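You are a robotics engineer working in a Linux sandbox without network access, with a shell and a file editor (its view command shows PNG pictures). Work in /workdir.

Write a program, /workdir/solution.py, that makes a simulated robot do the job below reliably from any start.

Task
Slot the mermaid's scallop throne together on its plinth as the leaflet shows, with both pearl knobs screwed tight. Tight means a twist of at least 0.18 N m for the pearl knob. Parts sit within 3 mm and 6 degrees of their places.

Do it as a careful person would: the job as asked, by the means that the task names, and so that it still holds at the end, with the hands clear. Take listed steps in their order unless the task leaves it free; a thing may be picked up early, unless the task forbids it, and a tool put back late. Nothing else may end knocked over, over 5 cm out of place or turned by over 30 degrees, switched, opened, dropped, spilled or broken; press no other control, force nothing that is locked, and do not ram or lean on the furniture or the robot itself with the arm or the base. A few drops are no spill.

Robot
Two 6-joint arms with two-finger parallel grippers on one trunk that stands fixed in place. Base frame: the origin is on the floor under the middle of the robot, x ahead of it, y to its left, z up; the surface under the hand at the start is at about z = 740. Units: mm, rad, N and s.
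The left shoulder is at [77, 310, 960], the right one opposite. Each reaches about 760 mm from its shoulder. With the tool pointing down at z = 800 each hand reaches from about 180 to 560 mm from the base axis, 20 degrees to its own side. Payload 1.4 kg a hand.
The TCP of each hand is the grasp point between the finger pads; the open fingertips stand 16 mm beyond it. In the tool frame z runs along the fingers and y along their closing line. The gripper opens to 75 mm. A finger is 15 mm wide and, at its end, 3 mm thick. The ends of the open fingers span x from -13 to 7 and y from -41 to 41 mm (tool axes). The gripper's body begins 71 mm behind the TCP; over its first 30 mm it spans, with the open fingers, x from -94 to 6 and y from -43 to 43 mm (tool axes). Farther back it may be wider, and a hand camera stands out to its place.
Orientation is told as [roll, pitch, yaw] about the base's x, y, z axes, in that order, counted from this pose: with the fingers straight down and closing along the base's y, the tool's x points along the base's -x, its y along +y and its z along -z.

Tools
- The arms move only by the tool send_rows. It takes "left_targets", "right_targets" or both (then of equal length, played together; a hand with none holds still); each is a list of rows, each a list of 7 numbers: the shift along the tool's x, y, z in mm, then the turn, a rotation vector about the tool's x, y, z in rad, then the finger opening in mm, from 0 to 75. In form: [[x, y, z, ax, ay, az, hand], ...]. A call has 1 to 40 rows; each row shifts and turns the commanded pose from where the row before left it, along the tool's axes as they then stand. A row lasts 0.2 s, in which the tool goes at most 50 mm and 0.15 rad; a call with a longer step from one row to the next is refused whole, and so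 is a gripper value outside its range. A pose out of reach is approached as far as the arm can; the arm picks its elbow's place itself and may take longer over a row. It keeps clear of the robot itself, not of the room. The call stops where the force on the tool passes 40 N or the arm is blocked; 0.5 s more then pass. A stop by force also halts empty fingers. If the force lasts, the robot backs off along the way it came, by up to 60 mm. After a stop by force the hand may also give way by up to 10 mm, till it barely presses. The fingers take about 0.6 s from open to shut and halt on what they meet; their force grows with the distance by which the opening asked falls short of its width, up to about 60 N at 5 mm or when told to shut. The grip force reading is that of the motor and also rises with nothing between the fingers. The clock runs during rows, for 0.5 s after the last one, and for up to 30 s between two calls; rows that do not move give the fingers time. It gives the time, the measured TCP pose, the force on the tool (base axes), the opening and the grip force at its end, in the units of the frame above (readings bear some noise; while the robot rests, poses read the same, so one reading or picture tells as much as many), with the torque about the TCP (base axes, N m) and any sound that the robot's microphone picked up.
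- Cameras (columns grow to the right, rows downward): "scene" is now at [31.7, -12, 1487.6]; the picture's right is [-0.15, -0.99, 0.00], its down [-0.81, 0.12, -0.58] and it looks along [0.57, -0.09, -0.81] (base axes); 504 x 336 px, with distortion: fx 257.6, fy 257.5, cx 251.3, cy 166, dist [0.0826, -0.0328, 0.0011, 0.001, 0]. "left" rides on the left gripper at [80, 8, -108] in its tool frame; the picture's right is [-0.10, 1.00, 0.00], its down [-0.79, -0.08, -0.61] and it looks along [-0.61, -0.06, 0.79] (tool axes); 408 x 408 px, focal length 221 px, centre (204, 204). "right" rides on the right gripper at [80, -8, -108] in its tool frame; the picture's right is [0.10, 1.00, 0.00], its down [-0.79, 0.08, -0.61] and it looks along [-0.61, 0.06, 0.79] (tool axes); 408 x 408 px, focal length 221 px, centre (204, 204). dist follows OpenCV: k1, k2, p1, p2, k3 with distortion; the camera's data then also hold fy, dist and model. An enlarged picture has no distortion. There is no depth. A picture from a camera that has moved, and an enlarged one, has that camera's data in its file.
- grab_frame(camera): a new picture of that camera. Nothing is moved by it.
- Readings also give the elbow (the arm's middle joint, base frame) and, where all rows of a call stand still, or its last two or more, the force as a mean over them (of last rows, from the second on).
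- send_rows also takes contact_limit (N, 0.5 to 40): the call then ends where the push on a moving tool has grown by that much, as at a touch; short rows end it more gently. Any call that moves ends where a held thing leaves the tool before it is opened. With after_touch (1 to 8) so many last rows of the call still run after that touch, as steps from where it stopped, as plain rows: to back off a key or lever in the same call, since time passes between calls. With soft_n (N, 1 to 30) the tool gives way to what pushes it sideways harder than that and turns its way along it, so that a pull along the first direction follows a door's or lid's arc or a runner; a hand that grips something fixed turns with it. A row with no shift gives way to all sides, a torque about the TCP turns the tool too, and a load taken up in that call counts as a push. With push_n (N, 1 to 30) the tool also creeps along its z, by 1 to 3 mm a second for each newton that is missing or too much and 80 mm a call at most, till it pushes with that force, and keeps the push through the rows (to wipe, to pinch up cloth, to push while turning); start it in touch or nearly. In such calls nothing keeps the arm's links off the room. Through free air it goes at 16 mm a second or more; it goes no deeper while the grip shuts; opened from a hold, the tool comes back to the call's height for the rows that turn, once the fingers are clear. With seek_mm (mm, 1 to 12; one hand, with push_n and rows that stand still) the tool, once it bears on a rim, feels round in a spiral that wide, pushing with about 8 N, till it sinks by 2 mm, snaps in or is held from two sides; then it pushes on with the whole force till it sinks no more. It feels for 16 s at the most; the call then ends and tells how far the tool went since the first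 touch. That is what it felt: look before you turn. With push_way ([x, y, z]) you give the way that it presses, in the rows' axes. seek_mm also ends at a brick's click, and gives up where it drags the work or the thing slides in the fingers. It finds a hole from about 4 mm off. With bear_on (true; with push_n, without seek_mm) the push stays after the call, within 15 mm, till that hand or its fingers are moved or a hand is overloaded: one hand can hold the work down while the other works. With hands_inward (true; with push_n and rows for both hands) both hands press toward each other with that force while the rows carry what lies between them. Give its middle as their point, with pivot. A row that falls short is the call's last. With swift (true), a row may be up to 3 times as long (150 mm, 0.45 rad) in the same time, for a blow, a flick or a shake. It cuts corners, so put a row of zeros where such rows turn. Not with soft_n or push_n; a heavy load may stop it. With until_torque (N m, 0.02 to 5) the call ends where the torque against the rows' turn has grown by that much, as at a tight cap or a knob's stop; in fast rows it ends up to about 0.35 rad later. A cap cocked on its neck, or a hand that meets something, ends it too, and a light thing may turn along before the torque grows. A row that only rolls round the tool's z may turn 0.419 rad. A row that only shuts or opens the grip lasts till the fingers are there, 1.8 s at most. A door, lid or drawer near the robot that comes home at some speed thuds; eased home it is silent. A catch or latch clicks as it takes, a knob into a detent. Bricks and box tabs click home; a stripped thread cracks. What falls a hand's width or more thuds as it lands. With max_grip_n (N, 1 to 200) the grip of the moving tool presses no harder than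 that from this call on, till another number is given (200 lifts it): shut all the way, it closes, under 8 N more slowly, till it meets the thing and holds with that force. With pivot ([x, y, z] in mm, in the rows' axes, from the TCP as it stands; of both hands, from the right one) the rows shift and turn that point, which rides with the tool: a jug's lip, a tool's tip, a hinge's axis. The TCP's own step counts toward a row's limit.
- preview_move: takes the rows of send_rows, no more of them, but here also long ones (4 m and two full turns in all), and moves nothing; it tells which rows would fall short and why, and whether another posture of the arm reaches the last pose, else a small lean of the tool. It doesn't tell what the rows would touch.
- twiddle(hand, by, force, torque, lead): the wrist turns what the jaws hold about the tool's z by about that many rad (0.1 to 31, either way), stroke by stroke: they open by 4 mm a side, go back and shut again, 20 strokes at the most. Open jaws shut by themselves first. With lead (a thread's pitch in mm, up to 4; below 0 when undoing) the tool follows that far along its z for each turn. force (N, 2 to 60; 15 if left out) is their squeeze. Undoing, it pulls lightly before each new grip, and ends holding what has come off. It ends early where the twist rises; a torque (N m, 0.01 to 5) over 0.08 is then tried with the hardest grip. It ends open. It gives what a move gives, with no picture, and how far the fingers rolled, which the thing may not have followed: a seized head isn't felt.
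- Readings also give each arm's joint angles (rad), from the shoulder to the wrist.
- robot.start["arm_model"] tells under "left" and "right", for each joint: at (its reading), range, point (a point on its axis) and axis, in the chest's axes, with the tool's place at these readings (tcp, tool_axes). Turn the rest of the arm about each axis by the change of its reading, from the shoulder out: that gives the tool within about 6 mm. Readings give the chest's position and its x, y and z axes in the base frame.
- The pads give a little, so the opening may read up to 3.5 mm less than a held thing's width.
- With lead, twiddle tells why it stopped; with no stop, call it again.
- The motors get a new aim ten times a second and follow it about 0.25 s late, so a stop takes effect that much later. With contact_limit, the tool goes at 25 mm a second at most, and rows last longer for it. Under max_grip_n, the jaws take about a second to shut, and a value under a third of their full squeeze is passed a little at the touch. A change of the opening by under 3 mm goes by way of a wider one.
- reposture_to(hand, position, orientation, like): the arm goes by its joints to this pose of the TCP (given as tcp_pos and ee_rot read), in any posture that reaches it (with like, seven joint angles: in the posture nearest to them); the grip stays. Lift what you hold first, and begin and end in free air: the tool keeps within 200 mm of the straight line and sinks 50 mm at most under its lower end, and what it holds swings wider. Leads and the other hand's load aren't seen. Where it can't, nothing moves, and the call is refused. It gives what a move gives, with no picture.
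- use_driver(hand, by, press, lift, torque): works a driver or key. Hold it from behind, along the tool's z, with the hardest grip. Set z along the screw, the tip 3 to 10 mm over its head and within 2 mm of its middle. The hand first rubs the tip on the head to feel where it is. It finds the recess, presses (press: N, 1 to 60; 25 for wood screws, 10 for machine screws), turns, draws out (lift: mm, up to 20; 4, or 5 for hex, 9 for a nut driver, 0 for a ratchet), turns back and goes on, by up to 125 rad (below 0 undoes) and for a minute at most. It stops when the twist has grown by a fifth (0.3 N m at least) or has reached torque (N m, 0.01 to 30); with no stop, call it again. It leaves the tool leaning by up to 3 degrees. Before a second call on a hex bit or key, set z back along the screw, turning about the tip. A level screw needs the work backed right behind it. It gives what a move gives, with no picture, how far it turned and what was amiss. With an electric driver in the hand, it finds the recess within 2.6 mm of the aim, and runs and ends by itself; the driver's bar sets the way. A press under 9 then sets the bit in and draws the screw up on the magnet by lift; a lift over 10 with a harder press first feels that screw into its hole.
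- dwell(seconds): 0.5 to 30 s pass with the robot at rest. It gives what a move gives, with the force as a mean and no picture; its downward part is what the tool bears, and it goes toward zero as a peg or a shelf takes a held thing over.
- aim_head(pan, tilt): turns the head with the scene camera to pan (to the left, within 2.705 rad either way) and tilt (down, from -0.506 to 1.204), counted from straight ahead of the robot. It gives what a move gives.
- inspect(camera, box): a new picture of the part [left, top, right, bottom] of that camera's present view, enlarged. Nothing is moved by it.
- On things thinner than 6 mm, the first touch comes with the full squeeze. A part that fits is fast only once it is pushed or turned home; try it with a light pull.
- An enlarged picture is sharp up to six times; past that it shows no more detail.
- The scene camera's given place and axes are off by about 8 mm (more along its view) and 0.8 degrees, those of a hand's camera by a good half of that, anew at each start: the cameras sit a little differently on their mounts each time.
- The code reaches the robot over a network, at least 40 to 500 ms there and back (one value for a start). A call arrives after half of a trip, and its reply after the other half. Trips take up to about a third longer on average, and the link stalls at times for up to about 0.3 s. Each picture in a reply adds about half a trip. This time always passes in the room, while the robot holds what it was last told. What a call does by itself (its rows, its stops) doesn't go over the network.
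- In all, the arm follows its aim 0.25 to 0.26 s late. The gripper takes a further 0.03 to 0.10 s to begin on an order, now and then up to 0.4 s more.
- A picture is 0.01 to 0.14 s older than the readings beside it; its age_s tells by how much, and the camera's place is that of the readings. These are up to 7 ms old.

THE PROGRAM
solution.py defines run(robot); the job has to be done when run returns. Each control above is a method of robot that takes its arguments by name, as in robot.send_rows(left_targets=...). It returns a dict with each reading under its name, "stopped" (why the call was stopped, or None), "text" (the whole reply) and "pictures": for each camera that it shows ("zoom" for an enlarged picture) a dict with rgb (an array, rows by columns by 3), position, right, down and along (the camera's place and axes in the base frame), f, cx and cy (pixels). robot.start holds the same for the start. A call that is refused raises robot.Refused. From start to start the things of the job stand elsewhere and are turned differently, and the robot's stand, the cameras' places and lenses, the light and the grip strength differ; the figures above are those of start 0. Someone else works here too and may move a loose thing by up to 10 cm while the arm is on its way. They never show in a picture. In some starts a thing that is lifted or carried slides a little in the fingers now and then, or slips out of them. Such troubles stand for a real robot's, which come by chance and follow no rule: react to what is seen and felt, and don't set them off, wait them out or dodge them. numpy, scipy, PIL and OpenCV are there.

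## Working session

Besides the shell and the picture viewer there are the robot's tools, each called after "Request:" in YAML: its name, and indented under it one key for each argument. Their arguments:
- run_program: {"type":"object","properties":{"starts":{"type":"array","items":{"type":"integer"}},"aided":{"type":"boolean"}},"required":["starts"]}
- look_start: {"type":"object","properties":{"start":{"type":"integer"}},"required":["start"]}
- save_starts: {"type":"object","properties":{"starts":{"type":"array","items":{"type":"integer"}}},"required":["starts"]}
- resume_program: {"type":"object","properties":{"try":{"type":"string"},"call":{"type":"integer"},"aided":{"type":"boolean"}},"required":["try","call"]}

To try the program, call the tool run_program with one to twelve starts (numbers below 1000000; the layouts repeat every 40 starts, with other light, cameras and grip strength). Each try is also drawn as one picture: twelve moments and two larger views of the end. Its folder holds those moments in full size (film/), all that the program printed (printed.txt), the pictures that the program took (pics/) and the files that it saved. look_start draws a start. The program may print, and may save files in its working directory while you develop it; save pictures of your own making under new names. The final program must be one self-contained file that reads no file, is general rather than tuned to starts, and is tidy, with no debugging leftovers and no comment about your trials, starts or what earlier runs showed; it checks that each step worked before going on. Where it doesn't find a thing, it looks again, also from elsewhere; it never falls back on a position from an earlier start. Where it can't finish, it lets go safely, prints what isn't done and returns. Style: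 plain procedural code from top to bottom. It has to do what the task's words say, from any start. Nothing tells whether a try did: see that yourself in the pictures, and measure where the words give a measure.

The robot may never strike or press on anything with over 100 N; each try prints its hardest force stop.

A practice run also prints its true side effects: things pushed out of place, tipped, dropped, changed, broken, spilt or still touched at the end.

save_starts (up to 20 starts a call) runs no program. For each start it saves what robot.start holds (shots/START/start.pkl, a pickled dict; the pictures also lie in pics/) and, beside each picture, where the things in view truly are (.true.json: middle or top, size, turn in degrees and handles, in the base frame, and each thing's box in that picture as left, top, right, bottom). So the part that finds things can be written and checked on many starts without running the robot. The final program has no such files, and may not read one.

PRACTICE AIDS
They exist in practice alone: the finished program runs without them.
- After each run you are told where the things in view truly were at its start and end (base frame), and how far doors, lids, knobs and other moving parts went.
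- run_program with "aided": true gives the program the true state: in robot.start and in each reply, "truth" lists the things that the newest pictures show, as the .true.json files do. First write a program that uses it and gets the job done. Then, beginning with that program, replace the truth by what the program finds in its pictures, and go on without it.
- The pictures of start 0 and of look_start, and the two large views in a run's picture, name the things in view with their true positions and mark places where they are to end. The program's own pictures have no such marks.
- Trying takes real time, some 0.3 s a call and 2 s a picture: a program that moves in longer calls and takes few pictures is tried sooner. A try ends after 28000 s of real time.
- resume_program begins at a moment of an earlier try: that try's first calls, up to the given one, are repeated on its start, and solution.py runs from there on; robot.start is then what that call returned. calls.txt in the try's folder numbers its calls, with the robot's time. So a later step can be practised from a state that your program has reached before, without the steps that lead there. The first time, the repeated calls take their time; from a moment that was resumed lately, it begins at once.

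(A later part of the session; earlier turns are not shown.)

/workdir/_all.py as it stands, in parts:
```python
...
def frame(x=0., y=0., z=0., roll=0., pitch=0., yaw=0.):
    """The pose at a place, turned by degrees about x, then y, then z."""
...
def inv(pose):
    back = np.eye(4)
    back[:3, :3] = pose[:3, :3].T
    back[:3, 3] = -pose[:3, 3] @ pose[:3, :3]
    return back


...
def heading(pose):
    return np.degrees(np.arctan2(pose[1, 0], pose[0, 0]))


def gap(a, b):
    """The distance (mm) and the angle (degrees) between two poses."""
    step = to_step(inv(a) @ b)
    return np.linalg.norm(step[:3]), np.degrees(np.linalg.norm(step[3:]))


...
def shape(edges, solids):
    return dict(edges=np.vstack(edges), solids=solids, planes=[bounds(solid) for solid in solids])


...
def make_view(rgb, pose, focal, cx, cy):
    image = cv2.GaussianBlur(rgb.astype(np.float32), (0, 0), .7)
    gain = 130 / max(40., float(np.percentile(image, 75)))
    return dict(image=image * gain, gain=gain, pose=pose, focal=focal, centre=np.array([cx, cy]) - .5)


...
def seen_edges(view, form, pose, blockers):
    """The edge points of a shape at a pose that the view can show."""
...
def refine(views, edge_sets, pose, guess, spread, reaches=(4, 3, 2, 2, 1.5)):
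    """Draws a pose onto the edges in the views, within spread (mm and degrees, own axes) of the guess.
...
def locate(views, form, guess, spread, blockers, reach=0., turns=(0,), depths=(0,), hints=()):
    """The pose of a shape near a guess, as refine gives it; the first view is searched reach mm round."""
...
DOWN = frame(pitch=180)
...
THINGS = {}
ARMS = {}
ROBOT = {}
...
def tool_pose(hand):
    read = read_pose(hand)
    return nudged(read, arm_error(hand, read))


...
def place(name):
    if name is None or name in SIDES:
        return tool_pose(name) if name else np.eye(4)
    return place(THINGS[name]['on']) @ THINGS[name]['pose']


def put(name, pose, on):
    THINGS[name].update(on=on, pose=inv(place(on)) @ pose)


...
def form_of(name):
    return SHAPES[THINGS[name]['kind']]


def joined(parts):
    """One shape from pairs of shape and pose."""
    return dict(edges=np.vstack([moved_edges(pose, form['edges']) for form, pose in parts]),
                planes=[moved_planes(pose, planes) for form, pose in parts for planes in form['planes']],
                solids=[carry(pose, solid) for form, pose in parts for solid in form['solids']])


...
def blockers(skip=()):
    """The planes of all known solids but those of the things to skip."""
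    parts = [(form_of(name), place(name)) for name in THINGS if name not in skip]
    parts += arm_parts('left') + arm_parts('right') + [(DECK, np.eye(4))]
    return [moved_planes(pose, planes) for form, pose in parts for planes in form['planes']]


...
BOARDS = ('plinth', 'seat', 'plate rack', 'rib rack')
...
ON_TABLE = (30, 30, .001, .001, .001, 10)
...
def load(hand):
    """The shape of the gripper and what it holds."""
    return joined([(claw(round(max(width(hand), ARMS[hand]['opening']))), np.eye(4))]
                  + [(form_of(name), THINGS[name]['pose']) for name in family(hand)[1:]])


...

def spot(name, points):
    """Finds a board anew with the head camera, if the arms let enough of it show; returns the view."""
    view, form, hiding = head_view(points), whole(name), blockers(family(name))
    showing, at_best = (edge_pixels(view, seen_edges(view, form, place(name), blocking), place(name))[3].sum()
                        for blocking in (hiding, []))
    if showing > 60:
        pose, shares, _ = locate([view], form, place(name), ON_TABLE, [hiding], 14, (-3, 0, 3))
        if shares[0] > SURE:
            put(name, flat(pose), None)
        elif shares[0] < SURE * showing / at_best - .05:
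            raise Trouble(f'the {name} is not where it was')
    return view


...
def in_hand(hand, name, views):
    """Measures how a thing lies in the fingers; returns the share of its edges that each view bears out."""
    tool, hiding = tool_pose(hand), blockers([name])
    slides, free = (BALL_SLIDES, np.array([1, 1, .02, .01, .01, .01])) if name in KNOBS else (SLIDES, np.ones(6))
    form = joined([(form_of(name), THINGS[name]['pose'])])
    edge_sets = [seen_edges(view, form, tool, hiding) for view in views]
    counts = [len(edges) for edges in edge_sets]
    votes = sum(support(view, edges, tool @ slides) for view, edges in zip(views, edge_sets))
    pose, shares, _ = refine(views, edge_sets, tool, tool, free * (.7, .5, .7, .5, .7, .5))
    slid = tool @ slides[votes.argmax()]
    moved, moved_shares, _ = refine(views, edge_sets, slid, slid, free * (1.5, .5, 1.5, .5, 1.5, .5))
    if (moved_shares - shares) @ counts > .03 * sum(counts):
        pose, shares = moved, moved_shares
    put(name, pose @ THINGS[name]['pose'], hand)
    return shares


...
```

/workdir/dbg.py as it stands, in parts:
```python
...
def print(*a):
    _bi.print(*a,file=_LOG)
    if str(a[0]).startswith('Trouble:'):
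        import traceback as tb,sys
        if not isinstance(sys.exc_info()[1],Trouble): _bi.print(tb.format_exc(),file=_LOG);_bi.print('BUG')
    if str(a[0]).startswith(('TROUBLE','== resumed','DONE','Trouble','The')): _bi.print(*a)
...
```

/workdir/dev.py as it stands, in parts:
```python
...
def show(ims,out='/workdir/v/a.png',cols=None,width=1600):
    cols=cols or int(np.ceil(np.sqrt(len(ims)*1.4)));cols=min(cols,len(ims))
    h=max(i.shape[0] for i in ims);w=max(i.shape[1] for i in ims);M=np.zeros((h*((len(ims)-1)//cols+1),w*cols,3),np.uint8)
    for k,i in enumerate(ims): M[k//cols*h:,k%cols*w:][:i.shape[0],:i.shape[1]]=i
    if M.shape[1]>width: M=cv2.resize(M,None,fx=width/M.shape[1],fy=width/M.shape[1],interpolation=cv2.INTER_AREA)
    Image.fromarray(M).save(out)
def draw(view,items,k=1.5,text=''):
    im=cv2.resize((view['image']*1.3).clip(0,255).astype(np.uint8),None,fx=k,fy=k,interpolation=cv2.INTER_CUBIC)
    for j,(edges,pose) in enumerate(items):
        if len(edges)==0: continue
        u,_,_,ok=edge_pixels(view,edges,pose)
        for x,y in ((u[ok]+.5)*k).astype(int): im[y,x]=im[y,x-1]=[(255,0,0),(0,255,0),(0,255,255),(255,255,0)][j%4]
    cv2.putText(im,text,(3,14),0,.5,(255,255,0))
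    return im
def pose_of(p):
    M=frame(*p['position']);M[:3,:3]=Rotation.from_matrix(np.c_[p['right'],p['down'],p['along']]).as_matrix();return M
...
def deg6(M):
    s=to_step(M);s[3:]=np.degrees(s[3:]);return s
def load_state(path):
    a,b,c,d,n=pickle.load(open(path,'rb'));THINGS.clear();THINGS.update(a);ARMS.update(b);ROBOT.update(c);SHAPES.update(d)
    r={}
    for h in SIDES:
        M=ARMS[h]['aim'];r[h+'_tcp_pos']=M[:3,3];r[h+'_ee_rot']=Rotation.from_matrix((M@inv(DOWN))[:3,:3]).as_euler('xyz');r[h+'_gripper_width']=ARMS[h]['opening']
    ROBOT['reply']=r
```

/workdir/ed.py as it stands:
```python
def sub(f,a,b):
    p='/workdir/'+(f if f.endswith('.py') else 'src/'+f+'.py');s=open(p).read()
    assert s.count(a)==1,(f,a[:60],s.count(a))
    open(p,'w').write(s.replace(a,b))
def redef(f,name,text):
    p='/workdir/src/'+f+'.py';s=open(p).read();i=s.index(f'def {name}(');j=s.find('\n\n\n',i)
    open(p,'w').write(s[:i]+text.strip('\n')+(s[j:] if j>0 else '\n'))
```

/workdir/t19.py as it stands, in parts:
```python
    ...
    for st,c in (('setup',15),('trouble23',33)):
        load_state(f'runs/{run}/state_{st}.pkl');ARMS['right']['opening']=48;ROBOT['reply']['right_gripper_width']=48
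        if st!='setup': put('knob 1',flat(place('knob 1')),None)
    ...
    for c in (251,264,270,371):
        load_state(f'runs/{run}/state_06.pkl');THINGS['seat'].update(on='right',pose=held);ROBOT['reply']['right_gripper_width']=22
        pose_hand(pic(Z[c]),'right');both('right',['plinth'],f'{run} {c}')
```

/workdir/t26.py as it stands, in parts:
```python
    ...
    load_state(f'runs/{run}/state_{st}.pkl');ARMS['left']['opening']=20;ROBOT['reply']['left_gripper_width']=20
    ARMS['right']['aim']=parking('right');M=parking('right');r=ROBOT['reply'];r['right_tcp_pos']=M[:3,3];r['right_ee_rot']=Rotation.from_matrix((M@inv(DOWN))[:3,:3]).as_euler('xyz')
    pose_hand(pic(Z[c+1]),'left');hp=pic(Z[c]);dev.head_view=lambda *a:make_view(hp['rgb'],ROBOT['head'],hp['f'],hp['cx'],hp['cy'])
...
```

View /workdir/v/a.png

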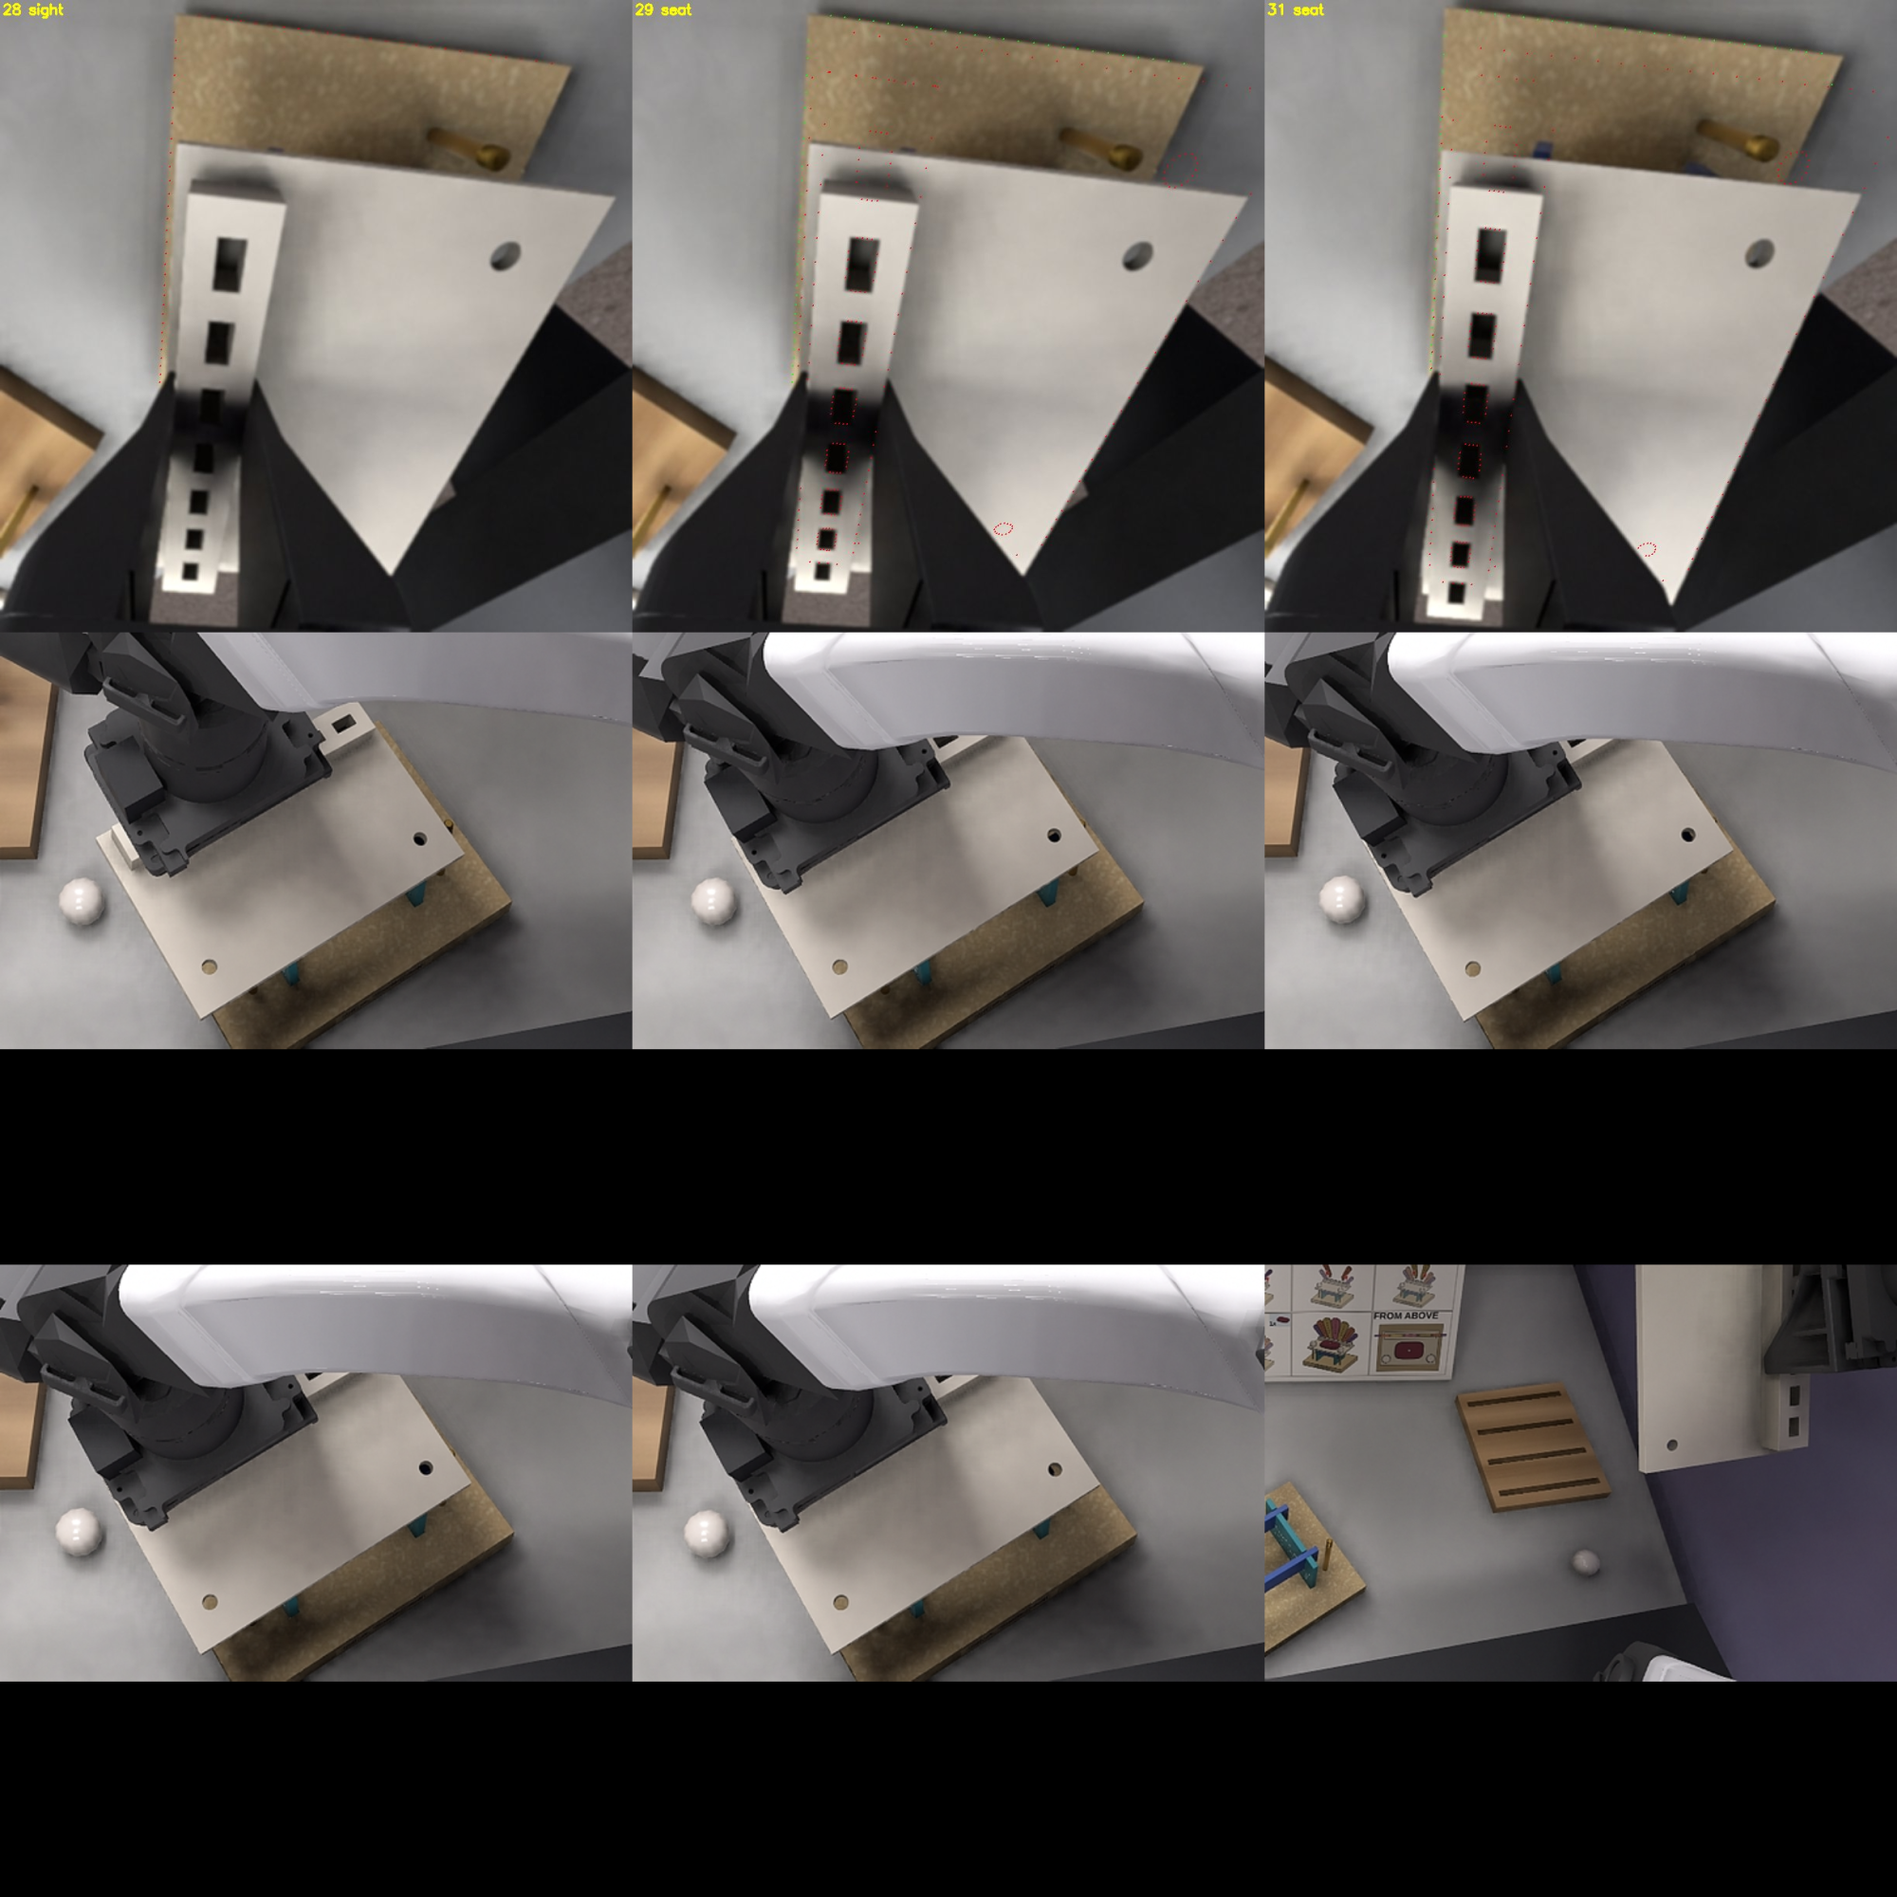

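```bash
cd /workdir; grep -H "spot seat" runs/04[013]_start*/log.txt runs/03[6-9]_start*/log.txt | cut -c1-100; grep -H -m2 "in_hand seat" runs/04[013]_start*/log.txt | cut -c1-110; python3 - <<'EOF'
from dev import *
R='runs/043_start24/'
import glob,json
for t in ('setup','01','02','06'):
    load_state(R+f'state_{t}.pkl');print(t,[(n,place(n)[:2,3],round(heading(place(n)),1)) for n in BOARDS])
ims=[np.array(Image.open(R+f).convert('RGB')) for f in ('o025_0.jpg','o025_1.jpg')]
for n in (227,228,235):
    f=R+f'pics/{n}_zoom.png';im=np.array(Image.open(f).convert('RGB'));j=json.load(open(f[:-3]+'json'))
    if n==227:
        v=make_view(im,ROBOT['head'],j['f'],j['cx'],j['cy']);im=draw(v,[(seen_edges(v,form_of('seat'),place('seat'),[]),place('seat'))],816/504)
    ims.append(cv2.resize(im,None,fx=816/im.shape[1],fy=816/im.shape[1]))
show(ims,cols=3,width=2000)
EOF
```

```text
runs/040_start51/log.txt:    spot seat share [91]  [ 421.9 -261.4] -9.4
runs/040_start52/log.txt:    spot seat share [90]  [ 416.5 -222.1] -11.5
runs/040_start53/log.txt:    spot seat share [94]  [ 426.7 -248. ] -22.7
runs/040_start54/log.txt:    spot seat share [96]  [ 459.  -304.2] -9.7
runs/041_start20/log.txt:    spot seat share [95]  [ 403.  -317.7] -4.0
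runs/041_start21/log.txt:    spot seat share [94]  [ 445.4 -267. ] -8.7
runs/041_start22/log.txt:    spot seat share [93]  [ 444.7 -295.5] -18.6
runs/041_start23/log.txt:    spot seat share [91]  [ 429.3 -254.6] -13.5
runs/043_start24/log.txt:    spot seat share [74]  [ 353.  -243.4] 8.1
runs/043_start25/log.txt:    spot seat share [98]  [ 270.8 -232.7] -28.7
runs/043_start26/log.txt:    spot seat share [92]  [ 405.2 -297.4] 0.0
runs/043_start65/log.txt:    spot seat share [97]  [ 276.1 -236.4] -29.3
runs/036_start42/log.txt:    spot seat share [94]  [ 523.9 -324.9] -8.8
runs/036_start46/log.txt:    spot seat share [93]  [ 378.8 -305.4] -8.8
runs/036_start48/log.txt:    spot seat share [91]  [ 425.2 -398.6] -8.2
runs/037_start40/log.txt:    spot seat share [98]  [ 420.3 -283.1] -26.5
runs/037_start46/log.txt:    spot seat share [94]  [ 378.7 -305.4] -8.8
runs/037_start48/log.txt:    spot seat share [92]  [ 425.4 -398.7] -8.2
runs/037_start57/log.txt:    spot seat share [92]  [ 281.6 -218.5] -3.9
runs/039_start41/log.txt:    spot seat share [91]  [ 425.2 -259.9] -8.7
runs/039_start44/log.txt:    spot seat share [93]  [ 464.6 -298. ] -9.1
runs/039_start45/log.txt:    spot seat share [94]  [ 492.8 -297.2] -8.4
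runs/040_start51/log.txt:    in_hand seat [87.] [ 0.3 -0.1 -0.6  0.1  0.  -0.2] o29
runs/040_start51/log.txt:    in_hand seat [88.] [ 0.   0.  -0.1 -0.  -0.  -0. ] o31
runs/040_start52/log.txt:    in_hand seat [90.] [ 0.5 -0.1  0.9  0.   0.2 -0.2] o43
runs/040_start52/log.txt:    in_hand seat [88.] [ 0.  0.  0.  0. -0. -0.] o45
runs/040_start53/log.txt:    in_hand seat [90.] [ 0.4 -0.1 -0.4 -0.1 -0.1 -0.2] o31
runs/040_start53/log.txt:    in_hand seat [90.] [ 0. -0. -0. -0. -0. -0.] o33
runs/040_start54/log.txt:    in_hand seat [90.] [ 0.9  0.1 -0.3  0.2  0.1 -0.1] o30
runs/040_start54/log.txt:    in_hand seat [90.] [ 0.  -0.   0.1  0.  -0.   0. ] o32
runs/041_start20/log.txt:    in_hand seat [87.] [ 0.7 -0.1  0.9  0.3  0.2 -0.2] o31
runs/041_start20/log.txt:    in_hand seat [87.] [-0.1  0.   0.1  0.   0.1  0. ] o33
runs/041_start21/log.txt:    in_hand seat [89.] [-0.  -0.2 -0.6  0.4  0.1 -0.1] o28
runs/041_start21/log.txt:    in_hand seat [90.] [ 0. -0. -0. -0.  0. -0.] o30
runs/041_start22/log.txt:    in_hand seat [90.] [ 0.9 -0.  -0.8 -0.   0.1 -0.1] o32
runs/041_start22/log.txt:    in_hand seat [91.] [ 0.  -0.  -0.1 -0.  -0.  -0. ] o34
runs/041_start23/log.txt:    in_hand seat [89.] [ 1.7 -0.1  0.5 -0.1  0.3 -0.1] o29
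runs/041_start23/log.txt:    in_hand seat [89.] [ 0.  0. -0. -0. -0. -0.] o31
runs/043_start24/log.txt:    in_hand seat [58.] [ 1.1 -0.1  0.2 -0.4 -0.4  0.3] o27
runs/043_start24/log.txt:    in_hand seat [59.] [ 0.   0.   0.1  0.  -0.  -0. ] o29
runs/043_start25/log.txt:    in_hand seat [86.] [-1.7 -0.1 -0.3 -0.2  0.2 -0.2] o28
runs/043_start25/log.txt:    in_hand seat [86.] [-0.  0.  0. -0.  0. -0.] o30
runs/043_start26/log.txt:    in_hand seat [86.] [ 0.6 -0.2  0.6 -0.2 -0.2  0.2] o31
runs/043_start26/log.txt:    in_hand seat [86.] [-0.  0.  0. -0. -0. -0.] o33
runs/043_start65/log.txt:    in_hand seat [89.] [-0.2 -0.1  0.  -0.1 -0.  -0. ] o27
runs/043_start65/log.txt:    in_hand seat [88. 46.] [ 0.  -0.  -0.1  0.   0.   0. ] o28
setup [('plinth', array([379.53, -51.58]), np.float64(-97.8)), ('seat', array([ 366.66, -255.28]), np.float64(5.8)), ('plate rack', array([ 417.49, -392.11]), np.float64(-90.4)), ('rib rack', array([440.99, 230.69]), np.float64(-97.8))]
01 [('plinth', array([298.39, -35.02]), np.float64(-66.0)), ('seat', array([ 366.66, -255.28]), np.float64(5.8)), ('plate rack', array([ 417.49, -392.11]), np.float64(-90.4)), ('rib rack', array([440.99, 230.69]), np.float64(-97.8))]
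02 [('plinth', array([298.39, -35.02]), np.float64(-66.0)), ('seat', array([ 366.66, -255.28]), np.float64(5.8)), ('plate rack', array([ 417.49, -392.11]), np.float64(-90.4)), ('rib rack', array([440.99, 230.69]), np.float64(-97.8))]
06 [('plinth', array([298.58, -35.25]), np.float64(-65.9)), ('seat', array([ 366.66, -255.28]), np.float64(5.8)), ('plate rack', array([ 417.8 , -392.17]), np.float64(-90.4)), ('rib rack', array([440.99, 230.69]), np.float64(-97.8))]
```

View /workdir/v/a.png

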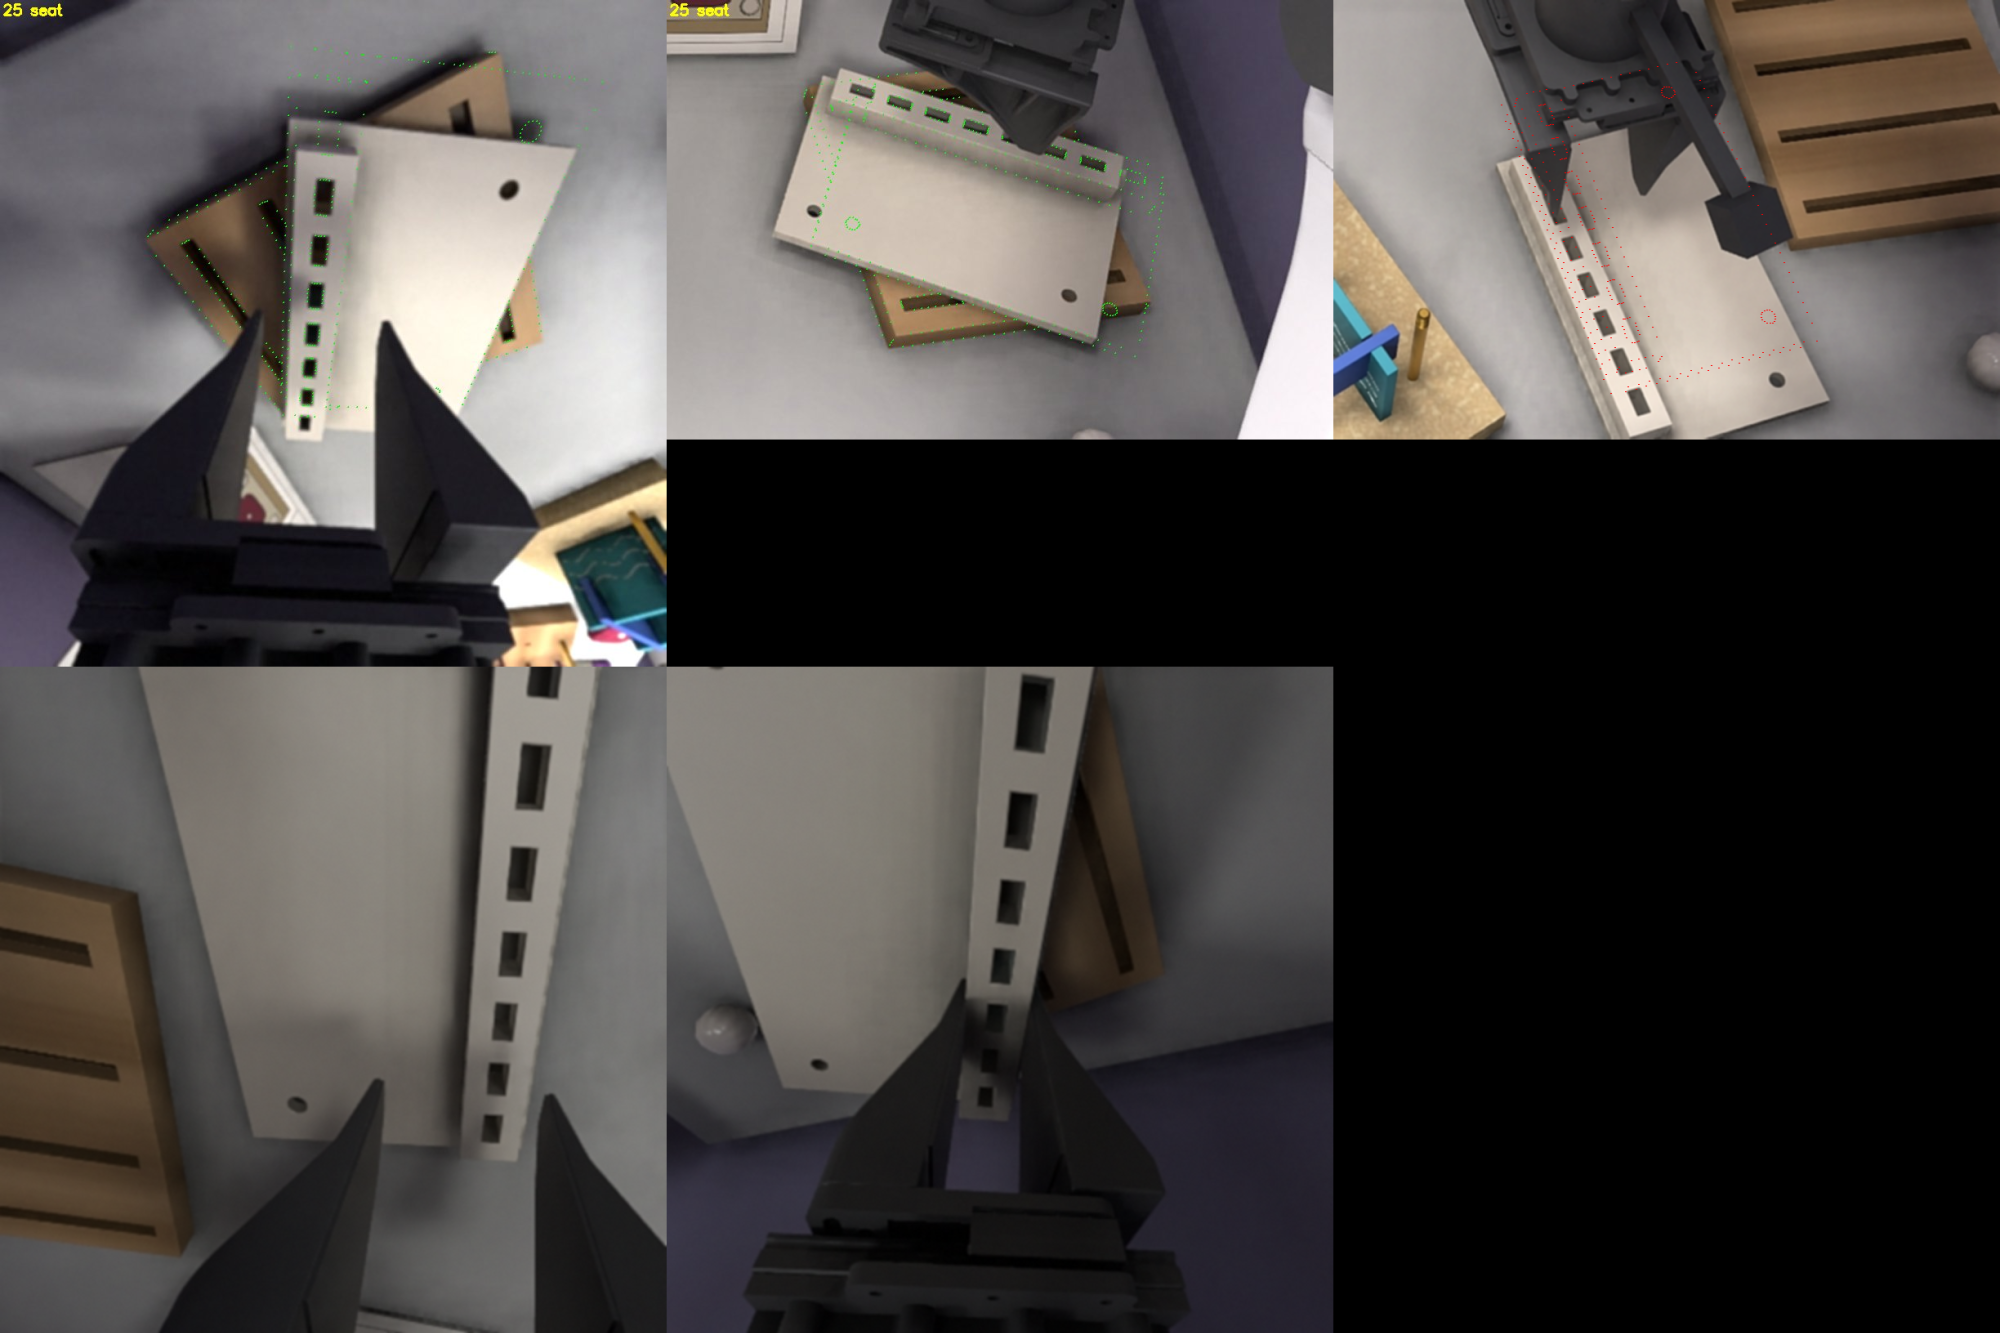

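```bash
cd /workdir; python3 - <<'EOF'
from ed import *
sub('h_sight','''def spot(name, points):''','''def lookalikes(name, pose):
    """The poses that one found for a thing has to be compared with: the seat's sockets also match when shifted."""
    return [pose @ frame(21 * k) for k in (-1, 1, -2, 2, -3, 3) if name == 'seat']


def spot(name, points):''')
sub('h_sight','''[hiding], 14, (-3, 0, 3))
''','''[hiding], 14, (-3, 0, 3))
        if lookalikes(name, pose):
            pose, shares, _ = locate([view], form, pose, ON_TABLE, [hiding], hints=lookalikes(name, pose))
''')
sub('h_sight','''    slid = tool @ slides[votes.argmax()]
    moved, moved_shares, _ = refine(views, edge_sets, slid, slid, free * (1.5, .5, 1.5, .5, 1.5, .5))
    if (moved_shares - shares) @ counts > .03 * sum(counts):
        pose, shares = moved, moved_shares
    put(name, pose @ THINGS[name]['pose'], hand)
''','''    slid = tool @ slides[votes.argmax()]
    for start in [slid] + [twin @ inv(held) for twin in lookalikes(name, slid @ held)[:2]]:
        moved, moved_shares, _ = refine(views, edge_sets, start, start, free * (1.5, .5, 1.5, .5, 1.5, .5))
        if (moved_shares - shares) @ counts > .03 * sum(counts):
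            pose, shares = moved, moved_shares
    put(name, pose @ held, hand)
''')
sub('h_sight',"tool, hiding = tool_pose(hand), blockers([name])","tool, held, hiding = tool_pose(hand), THINGS[name]['pose'], blockers([name])")
sub('h_sight',"form = joined([(form_of(name), THINGS[name]['pose'])])","form = joined([(form_of(name), held)])")
EOF
grep -n "^ON_TABLE\|^SURE\|^NEAR_TABLE\|^FREE" src/*.py
cat > t48.py <<'EOF'
from dev import *
import dev,json
R='runs/043_start24/'
def pic(n): 
    f=R+f'pics/{n}_zoom.png';return np.array(Image.open(f).convert('RGB')),json.load(open(f[:-3]+'json'))
NOM=frame(79.6,-7.9,-107.9,-37.75,0,90-5.6)
def set_arm(n,w):
    im,j=pic(n);j0=json.load(open(R+'pics/000_right.json'))
    M=pose_of(j)@inv(NOM);r=ROBOT['reply'];r['right_tcp_pos']=M[:3,3];r['right_ee_rot']=Rotation.from_matrix((M@inv(DOWN))[:3,:3]).as_euler('xyz');r['right_gripper_width']=w
load_state(R+'state_06.pkl');set_arm(228,44)
im,j=pic(227);v=make_view(im,ROBOT['head'],j['f'],j['cx'],j['cy']);dev.head_view=lambda p:v
old=place('seat');spot('seat',None);true=place('seat');print(old[:2,3],true[:2,3],heading(true))
r=np.random.default_rng(0);res=[]
for k in range(60):
    d=np.r_[r.uniform(-80,80),r.uniform(-18,18)];put('seat',true@frame(*d,yaw=r.uniform(-5,5)),None)
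    try: spot('seat',None);res.append(round(gap(true,place('seat'))[0]))
    except Trouble: res.append('T')
print(res)
load_state(R+'state_trouble288.pkl');set_arm(317,22)
im,j=pic(317);v=make_view(im,tool_pose('right')@ARMS['right']['mount'],j['f'],j['cx'],j['cy'])
for _ in range(2):
    o=THINGS['seat']['pose'];print(in_hand('right','seat',[v]),deg6(THINGS['seat']['pose']@inv(o)))
EOF
python3 t48.py; ls runs/043_start24/film; sed -n '/STEP 6/,$p' runs/043_start26/log.txt | grep -v "travel\|spot\|sight" | cut -c1-170 | sed -n '14,90p'
```

```text
src/f_survey.py:6:ON_TABLE = (30, 30, .001, .001, .001, 10)
src/f_survey.py:7:NEAR_TABLE = (30, 30, 8, .8, .8, 10)
src/f_survey.py:8:FREE = (30, 30, 30, 5, 5, 8)
src/f_survey.py:9:SURE = .6  # the share of a board's edges that a picture must bear out
src/m_knob.py:6:FREE_TURNS = 5.3
[ 366.66 -255.28] [ 332.21 -246.36] 8.130580016885254
[0, 42, 0, 21, 0, 42, 42, 42, 0, 0, 0, 0, 0, 0, 0, 0, 42, 42, 0, 0, 0, 0, 42, 42, 0, 0, 0, 0, 0, 0, 21, 0, 52, 0, 0, 0, 42, 42, 0, 42, 42, 0, 0, 42, 0, 0, 0, 0, 0, 0, 42, 0, 0, 42, 0, 42, 0, 21, 0, 21]
[0.81] [-20.54   0.34  -3.66   0.2    0.18  -0.07]
[0.83] [ 0.01 -0.02 -0.03  0.   -0.    0.01]
00_0s.png
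01_43s.png
02_83s.png
03_136s.png
04_194s.png
05_282s.png
06_357s.png
07_493s.png
08_674s.png
09_832s.png
10_971s.png
11_1086s.png
   gauged [494s #257] [-0.1 -4.8 50.3] [ 7.6 -0.2  0.2]
     bring 258 F [0. 0. 0.] want [ 0.  -3.3 39.9] miss [-0.1 -1.1  0.1] ang [ 7.9 -0.1  0.1] lag [2.6 0.4 3. ]
     bring 259 F [0. 0. 0.] want [ 0.  -3.3 30.9] miss [-0.4  0.7  1.6] ang [ 8.2  0.1 -0.2] lag [2.2 0.  1.3]
    in_hand seat [86.] [-0.  0.  0. -0. -0. -0.] o33
   gauged [498s #261] [-1.  -3.4 31.8] [ 8.3  0.  -0. ]
     bring 262 F [0. 0. 0.] want [-0.  -3.3 26.9] miss [ 0.2 -0.3 -0.4] ang [ 8.1 -0.1  0. ] lag [2.5 0.2 1.6]
     bring 263 F [0. 0. 0.] want [-0.  -3.3 25.4] miss [ 0.4  0.5 -0.1] ang [ 8.1 -0.1  0. ] lag [2.  0.5 1.6]
     bring 264 F [ 0.  0. -2.] want [ -0. -38.  17.] miss [ 0.3  0.7 -1.2] ang [ 8.1 -0.1 -0.1] lag [ 2.   0.3 -2.3]
     bring 265 F [-0.8  2.5 -2. ] want [  0. -35.  16.] miss [-1.7  2.5 -6.6] ang [ 8.3  0.2 -0.1] lag [17.8 11.2  9.3]
     bring 266 F [-0.   0.5 -2. ] want [  0. -35.   9.] miss [-1.2  2.4 -3.8] ang [ 0.8 -0.3 -0.1] lag [ 6.1  1.  -0.2]
     wiggled [-1.7  2.   2.5  0.2  0.6 -0.4]
    in_hand seat [89.] [-0.1 -0.1 -0.2 -1.5  1.  -0.1] o35
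   gauged [511s #269] [-0.6  1.4  4.1] [-0.8 -0.4 -0.3]
     bring 270 F [0. 0. 0.] want [-0.6  1.4  4.1] miss [-0.2 -0.3  0.8] ang [-0.9 -0.1 -0.4] lag [2.3 0.6 0.9]
     bring 272 F [0. 0. 0.] want [ 0.  -3.3 39.9] miss [1.2 0.9 1.4] ang [8.  0.2 0.1] lag [0.4 1.1 7.3]
     bring 273 F [0. 0. 0.] want [ 0.  -3.3 30.9] miss [-0.1 -0.6  3.1] ang [8.1 0.2 0.3] lag [1.  1.1 4.2]
    in_hand seat [85.] [-0.  -0.   0.1  0.3  0.1 -0. ] o37
   gauged [519s #275] [ 0.6 -2.8 33.4] [8.4 0.  0.2]
     bring 276 F [0. 0. 0.] want [ 0.  -3.3 26.9] miss [ 0.2 -0.3  1.4] ang [ 8.3 -0.1 -0.2] lag [1.3 1.6 2.7]
     bring 277 F [0. 0. 0.] want [ 0.  -3.3 25.4] miss [ 0.5 -0.6 -0.3] ang [ 8.  -0.2 -0.1] lag [1.8 2.2 3. ]
     bring 278 F [ 0.  0. -2.] want [  0. -38.  17.] miss [-0.4  1.2 -1.5] ang [ 8.1 -0.1 -0.2] lag [ 1.1  1.  -0.8]
     bring 279 F [ 0.8  2.5 -2. ] want [ -0. -35.  16.] miss [ 1.4  3.4 -3.9] ang [ 8.5 -0.6 -0.2] lag [17.6  5.4  7. ]
     bring 280 F [-0.8  2.  -2. ] want [ -0. -35.  14.] miss [-1.   2.6 -4.5] ang [ 6.2 -0.3 -0.2] lag [13.8 11.8  7.3]
     bring 281 F [ 0.   0.5 -2. ] want [ -0. -35.   9.] miss [-0.8  2.8 -3.4] ang [ 0.7 -0.4 -0.1] lag [5.2 2.8 1.1]
     wiggled [-1.4  2.3  4.3  0.1  0.4 -0.2]
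     bring 283 F [0. 0. 0.] want [-1.4  2.3  4.3] miss [-1.  -0.3  0.9] ang [ 0.1  0.5 -0.2] lag [2.4 1.4 2.1]
     bring 285 F [0. 0. 0.] want [-0.2 -3.7 39.9] miss [ 0.6 -0.2  2.7] ang [7.6 0.  0.1] lag [1.3 1.3 7.6]
     bring 286 F [0. 0. 0.] want [-0.2 -3.7 30.9] miss [-0.2 -0.4  3.8] ang [8.1 0.  0.1] lag [1.8 1.1 3.7]
    in_hand seat [85.] [-0.1  0.  -0.   0.   0.6 -0.1] o39
   gauged [541s #288] [-0.1 -4.1 34.8] [ 8.1 -0.6  0.2]
     bring 289 F [0. 0. 0.] want [-0.2 -3.7 26.9] miss [ 0.2 -0.5 -0.4] ang [ 8.3 -0.3  0.1] lag [2.4 1.4 4. ]
     bring 290 F [0. 0. 0.] want [-0.2 -3.7 25.4] miss [0.8 0.1 0.5] ang [ 8.1 -0.2 -0.3] lag [2.1 2.1 3.4]
     bring 291 F [ 0.  0. -2.] want [ -0.2 -38.4  17. ] miss [-0.6  1.8 -1.1] ang [ 8.3 -0.1 -0.3] lag [ 1.   0.6 -0.9]
     bring 292 F [-0.8  2.5 -2. ] want [  0. -35.  16.] miss [-0.7  3.  -3.6] ang [ 8.4  0.2 -0.3] lag [16.9 13.5  8.8]
     bring 293 F [ 0.8  2.  -2. ] want [  0. -35.  14.] miss [ 1.4  3.2 -4.5] ang [ 6.6 -0.7 -0.2] lag [15.1  3.9  6.1]
     bring 294 F [ 0.   0.5 -2. ] want [ -0. -35.   9.] miss [-0.4  2.8 -3.8] ang [ 0.6 -0.1 -0.2] lag [5.4 3.1 2. ]
     wiggled [-0.3  2.1  1.3  0.   0.2 -0.3]
    in_hand seat [82. 82.] [ 0.4 -0.1 -0.5 -0.2 -2.3 -0.1] o40
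   gauged [556s #297] [-0.6  1.   1.6] [-0.1  2.6 -0.1]
     bring 298 F [0. 0. 0.] want [-0.6  1.   1.6] miss [-0.4 -0.1  0.7] ang [-0.1  2.7 -0.2] lag [2.3 1.9 2.7]
    remeasure seat True share [93 92]  [-0.6  0.9  2.7 -0.8  2.5 -0. ] o41
PLACED [562s #302] seat [-0.6  0.9  2.7] [-0.8  2.5 -0. ] 
Trouble: the seat is not quite in its place
LOOK [562s #302]
== state trouble302 [562s #302] real 1005
TAKE [575s #310] seat left tilt 10 reach [61.2]
    remeasure seat True share [89 95]  [ 0.  -0.  -0.  -0.1 -0.  -0. ] o42
   at grip [586s #316] [-0.5  0.5 -0.2 -0.1  0.   0. ]
     bring 318 F [0. 0. 0.] want [0. 0. 0.] miss [0.2 0.8 2.8] ang [-0.   0.4  0.3] lag [-1.1 -0.2 -5.5]
     wiggled [-0.8  0.9 31.9 -0.1  0.4  0.3]
   taken [593s #319] width 21.6 lag [-1.  -1.2  1.5] z 114.5
    in_hand seat [89.] [ 0.1  0.1 -0.2  0.4  0.1 -0.1] o44
   gauged [595s #322] [-2.6 -4.8 46.9] [ 7.   0.7 -0.4]
     bring 323 F [0. 0. 0.] want [ 0.  -3.3 39.9] miss [ 1.1 -0.4  2.4] ang [8.2 0.2 0.1] lag [ 0.6 -1.6  4.5]
     bring 324 F [0. 0. 0.] want [ 0.  -3.3 30.9] miss [0.  0.3 1.8] ang [ 8.2 -0.1  0.3] lag [ 0.5 -1.9  2.6]
    in_hand seat [89.] [ 0.  0.  0. -0. -0. -0.] o46
   gauged [598s #326] [-0.  -2.5 32.8] [ 8.4 -0.2  0.2]
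     bring 327 F [0. 0. 0.] want [ 0.  -3.3 26.9] miss [-0.6 -0.3  1.2] ang [ 8.2 -0.3 -0.2] lag [ 1.1 -2.3  1.3]
     bring 328 F [0. 0. 0.] want [ 0.  -3.3 25.4] miss [ 0.1 -0.4 -1. ] ang [ 8.   0.1 -0.3] lag [ 1.3 -1.8  2.3]
     bring 329 F [ 0.  0. -2.] want [ -0. -38.  17.] miss [-0.3  0.2 -0.9] ang [ 8.   0.2 -0. ] lag [ 0.5  0.2 -2. ]
     bring 330 F [-0.8  2.5 -2. ] want [ -0. -35.  16.] miss [-1.4  2.8 -2.4] ang [ 8.6  0.5 -0. ] lag [11.   7.6  1.4]
     bring 331 F [ 0.8  2.  -2. ] want [ -0. -35.  14.] miss [ 0.4  2.7 -4.5] ang [ 6.8 -0.   0. ] lag [13.8 -2.6  5. ]
     bring 332 F [-0.   0.5 -2. ] want [  0. -35.   9.] miss [ 0.4  1.8 -3. ] ang [ 0.9 -0.1 -0. ] lag [ 3.5  0.8 -0.6]
     wiggled [ 1.1  0.2  3.1 -0.3 -0.6 -0.1]
    in_hand seat [89. 91.] [-0.1  0.1 -0.2  1.1  0.7 -0.2] o47
   gauged [613s #335] [0.8 0.7 4.8] [-1.6  0.2  0.2]
     bring 336 F [0. 0. 0.] want [0.8 0.7 4.8] miss [ 0.6 -0.1  1.2] ang [-1.9 -0.   0.3] lag [ 1.2 -1.4  1.3]
     bring 338 F [0. 0. 0.] want [-0.  -3.3 39.9] miss [ 0.1 -0.5  2.8] ang [7.7 0.  0.1] lag [ 1.9 -1.9  7. ]
     bring 339 F [0. 0. 0.] want [-0.  -3.3 30.9] miss [ 0.5 -0.1  3.8] ang [ 8.3 -0.3  0.1] lag [ 2.  -1.6  2.9]
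    in_hand seat [89.] [ 0.  -0.1  0.1 -0.4 -0.   0.1] o49
   gauged [621s #341] [ 0.1 -2.  33.1] [ 9.  -0.3  0.1]
     bring 342 F [0. 0. 0.] want [ 0.  -3.3 26.9] miss [0.2 1.9 0.4] ang [ 8.8 -0.2  0.3] lag [ 0.6 -2.2  2. ]
     bring 343 F [0. 0. 0.] want [ 0.  -3.3 25.4] miss [-0.3 -0.7 -0.9] ang [ 7.7  0.1 -0.2] lag [ 1.2 -2.1  3.1]
     bring 344 F [ 0.  0. -2.] want [ -0. -38.  17.] miss [-0.9 -0.8 -1.2] ang [ 7.9  0.3 -0.3] lag [ 1.3  0.1 -0.9]
     bring 345 F [ 0.8  2.5 -2. ] want [ -0. -35.  16.] miss [ 0.6  4.5 -1.8] ang [ 8.7 -0.1  0.4] lag [14.6 -2.9  4.5]
     bring 346 F [-0.8  2.  -2. ] want [  0. -35.  14.] miss [-2.   3.9 -3.8] ang [7.1 0.5 0.3] lag [7.6 5.4 1.9]
     bring 347 F [ 0.   0.5 -2. ] want [ -0. -35.   9.] miss [-0.9  2.4 -3.9] ang [ 1.2  0.6 -0.1] lag [ 3.1 -0.3  0.6]
```

```bash
cd /workdir; cat > t49.py <<'EOF'
import glob,re,numpy as np
num=lambda s:[float(x) for x in re.findall(r'-?\d+\.\d*',s)]
for f in sorted(glob.glob('runs/03[679]_start*/log.txt')+glob.glob('runs/04[013]_start*/log.txt')):
    if '043_start24' in f: continue
    L=open(f).read().split('\n');step='';out=[]
    for i,l in enumerate(L):
        if l.startswith('STEP'): step=' '.join(l.split()[3:])
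        if 'wiggled' in l and 'taken' not in L[i+1]:
            w=num(l)
            if w[2]>20: continue
            g=[num(x.split(']',1)[1]) for x in L[i+1:i+6] if 'gauged' in x and 'bring' not in L[i+1]]
            z=g[0][2] if g else w[2]
            if step=='seat': out.append(f'seat w{w[2]} g{g[0][2:5] if g else None}')
            elif 2.4<z<8 and 'knob' not in step: out.append(f'({step} w{w[2]} g{z})')
        if l.startswith('PLACED') and step=='seat': out.append('P'+str(num(l.split(']',1)[1])[2:5]))
    print(f[5:16],' | '.join(out))
EOF
python3 t49.py
```

```text
036_start42 seat w-0.4 g[7.7, 0.8, -0.2] | seat w8.3 gNone | seat w8.5 gNone | seat w8.4 gNone | seat w4.7 gNone | seat w3.9 g[4.5, 1.6, -0.4] | seat w7.7 gNone | seat w2.6 g[-0.2, -0.0, 0.1] | P[-0.0, -0.0, 0.1]
036_start46 seat w-0.9 g[0.2, -0.3, 0.1] | P[0.2, 0.3, 0.0]
036_start48 seat w-0.7 g[0.8, -0.5, 1.2] | P[-0.2, -0.1, 0.0]
036_start57 
037_start40 seat w3.7 g[5.2, -1.0, 0.1] | seat w4.3 gNone | seat w1.5 g[2.3, -0.2, 2.9] | P[0.2, -0.1, -0.1]
037_start46 seat w-0.5 g[0.3, -0.3, -0.5] | P[0.2, 0.2, -0.2]
037_start48 seat w-0.7 g[-0.4, 0.0, 0.1] | P[-0.2, -0.1, 0.0] | (purple 2 w0.4 g2.5)
037_start57 seat w2.7 g[5.5, -0.8, -0.6] | seat w3.7 g[6.6, -1.4, -1.1] | seat w1.4 g[0.9, 0.0, -1.4] | P[0.3, 0.2, -0.2]
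039_start41 seat w2.3 g[4.5, -0.9, 0.9] | seat w4.8 gNone | seat w-0.3 g[0.7, 0.4, -1.3] | P[0.2, -0.0, -0.1]
039_start44 seat w-1.8 g[0.6, -1.1, -0.4] | P[-0.4, -0.3, -0.2]
039_start45 seat w-2.4 g[0.0, -0.4, 0.0] | P[0.1, -0.1, 0.1]
039_start47 
040_start51 seat w-0.5 g[0.9, -1.3, 0.0] | P[0.2, -0.0, -0.1]
040_start52 seat w-0.9 g[0.1, -0.3, -0.3] | P[0.3, -0.2, 0.2]
040_start53 seat w-0.9 g[-1.4, -0.0, -1.1] | P[-0.1, -0.0, 0.0]
040_start54 seat w-2.1 g[0.4, -0.3, -0.8] | P[0.2, -0.2, 0.0]
041_start20 seat w2.9 g[5.2, -1.2, -0.2] | seat w3.8 g[5.4, -0.7, -0.2] | seat w-0.2 g[0.7, 0.1, 1.1] | P[0.1, -0.1, -0.1] | (purple 2 w-0.2 g2.7)
041_start21 seat w0.5 g[1.9, -0.0, 2.1] | P[3.2, -0.9, 2.7] | seat w-1.5 g[1.0, -0.3, 1.3] | P[-0.0, -0.1, -0.1]
041_start22 seat w-1.0 g[0.7, -0.4, -0.7] | P[0.2, -0.1, -0.1]
041_start23 seat w3.0 g[5.1, -1.2, -0.4] | seat w0.6 g[2.0, -0.0, 2.4] | P[0.1, 0.0, -0.1]
043_start25 seat w0.7 g[2.3, -0.2, -3.0] | P[0.1, -0.2, 0.1]
043_start26 seat w2.5 g[4.1, -0.8, -0.4] | seat w4.3 gNone | seat w1.3 g[1.6, -0.1, 2.6] | P[2.7, -0.8, 2.5] | seat w3.1 g[4.8, -1.6, 0.2] | seat w-0.5 g[-0.0, 0.0, 0.2] | P[0.2, 0.2, 0.1]
043_start65 seat w-0.2 g[2.0, -0.8, -2.3] | P[0.6, 0.1, -0.1]
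```

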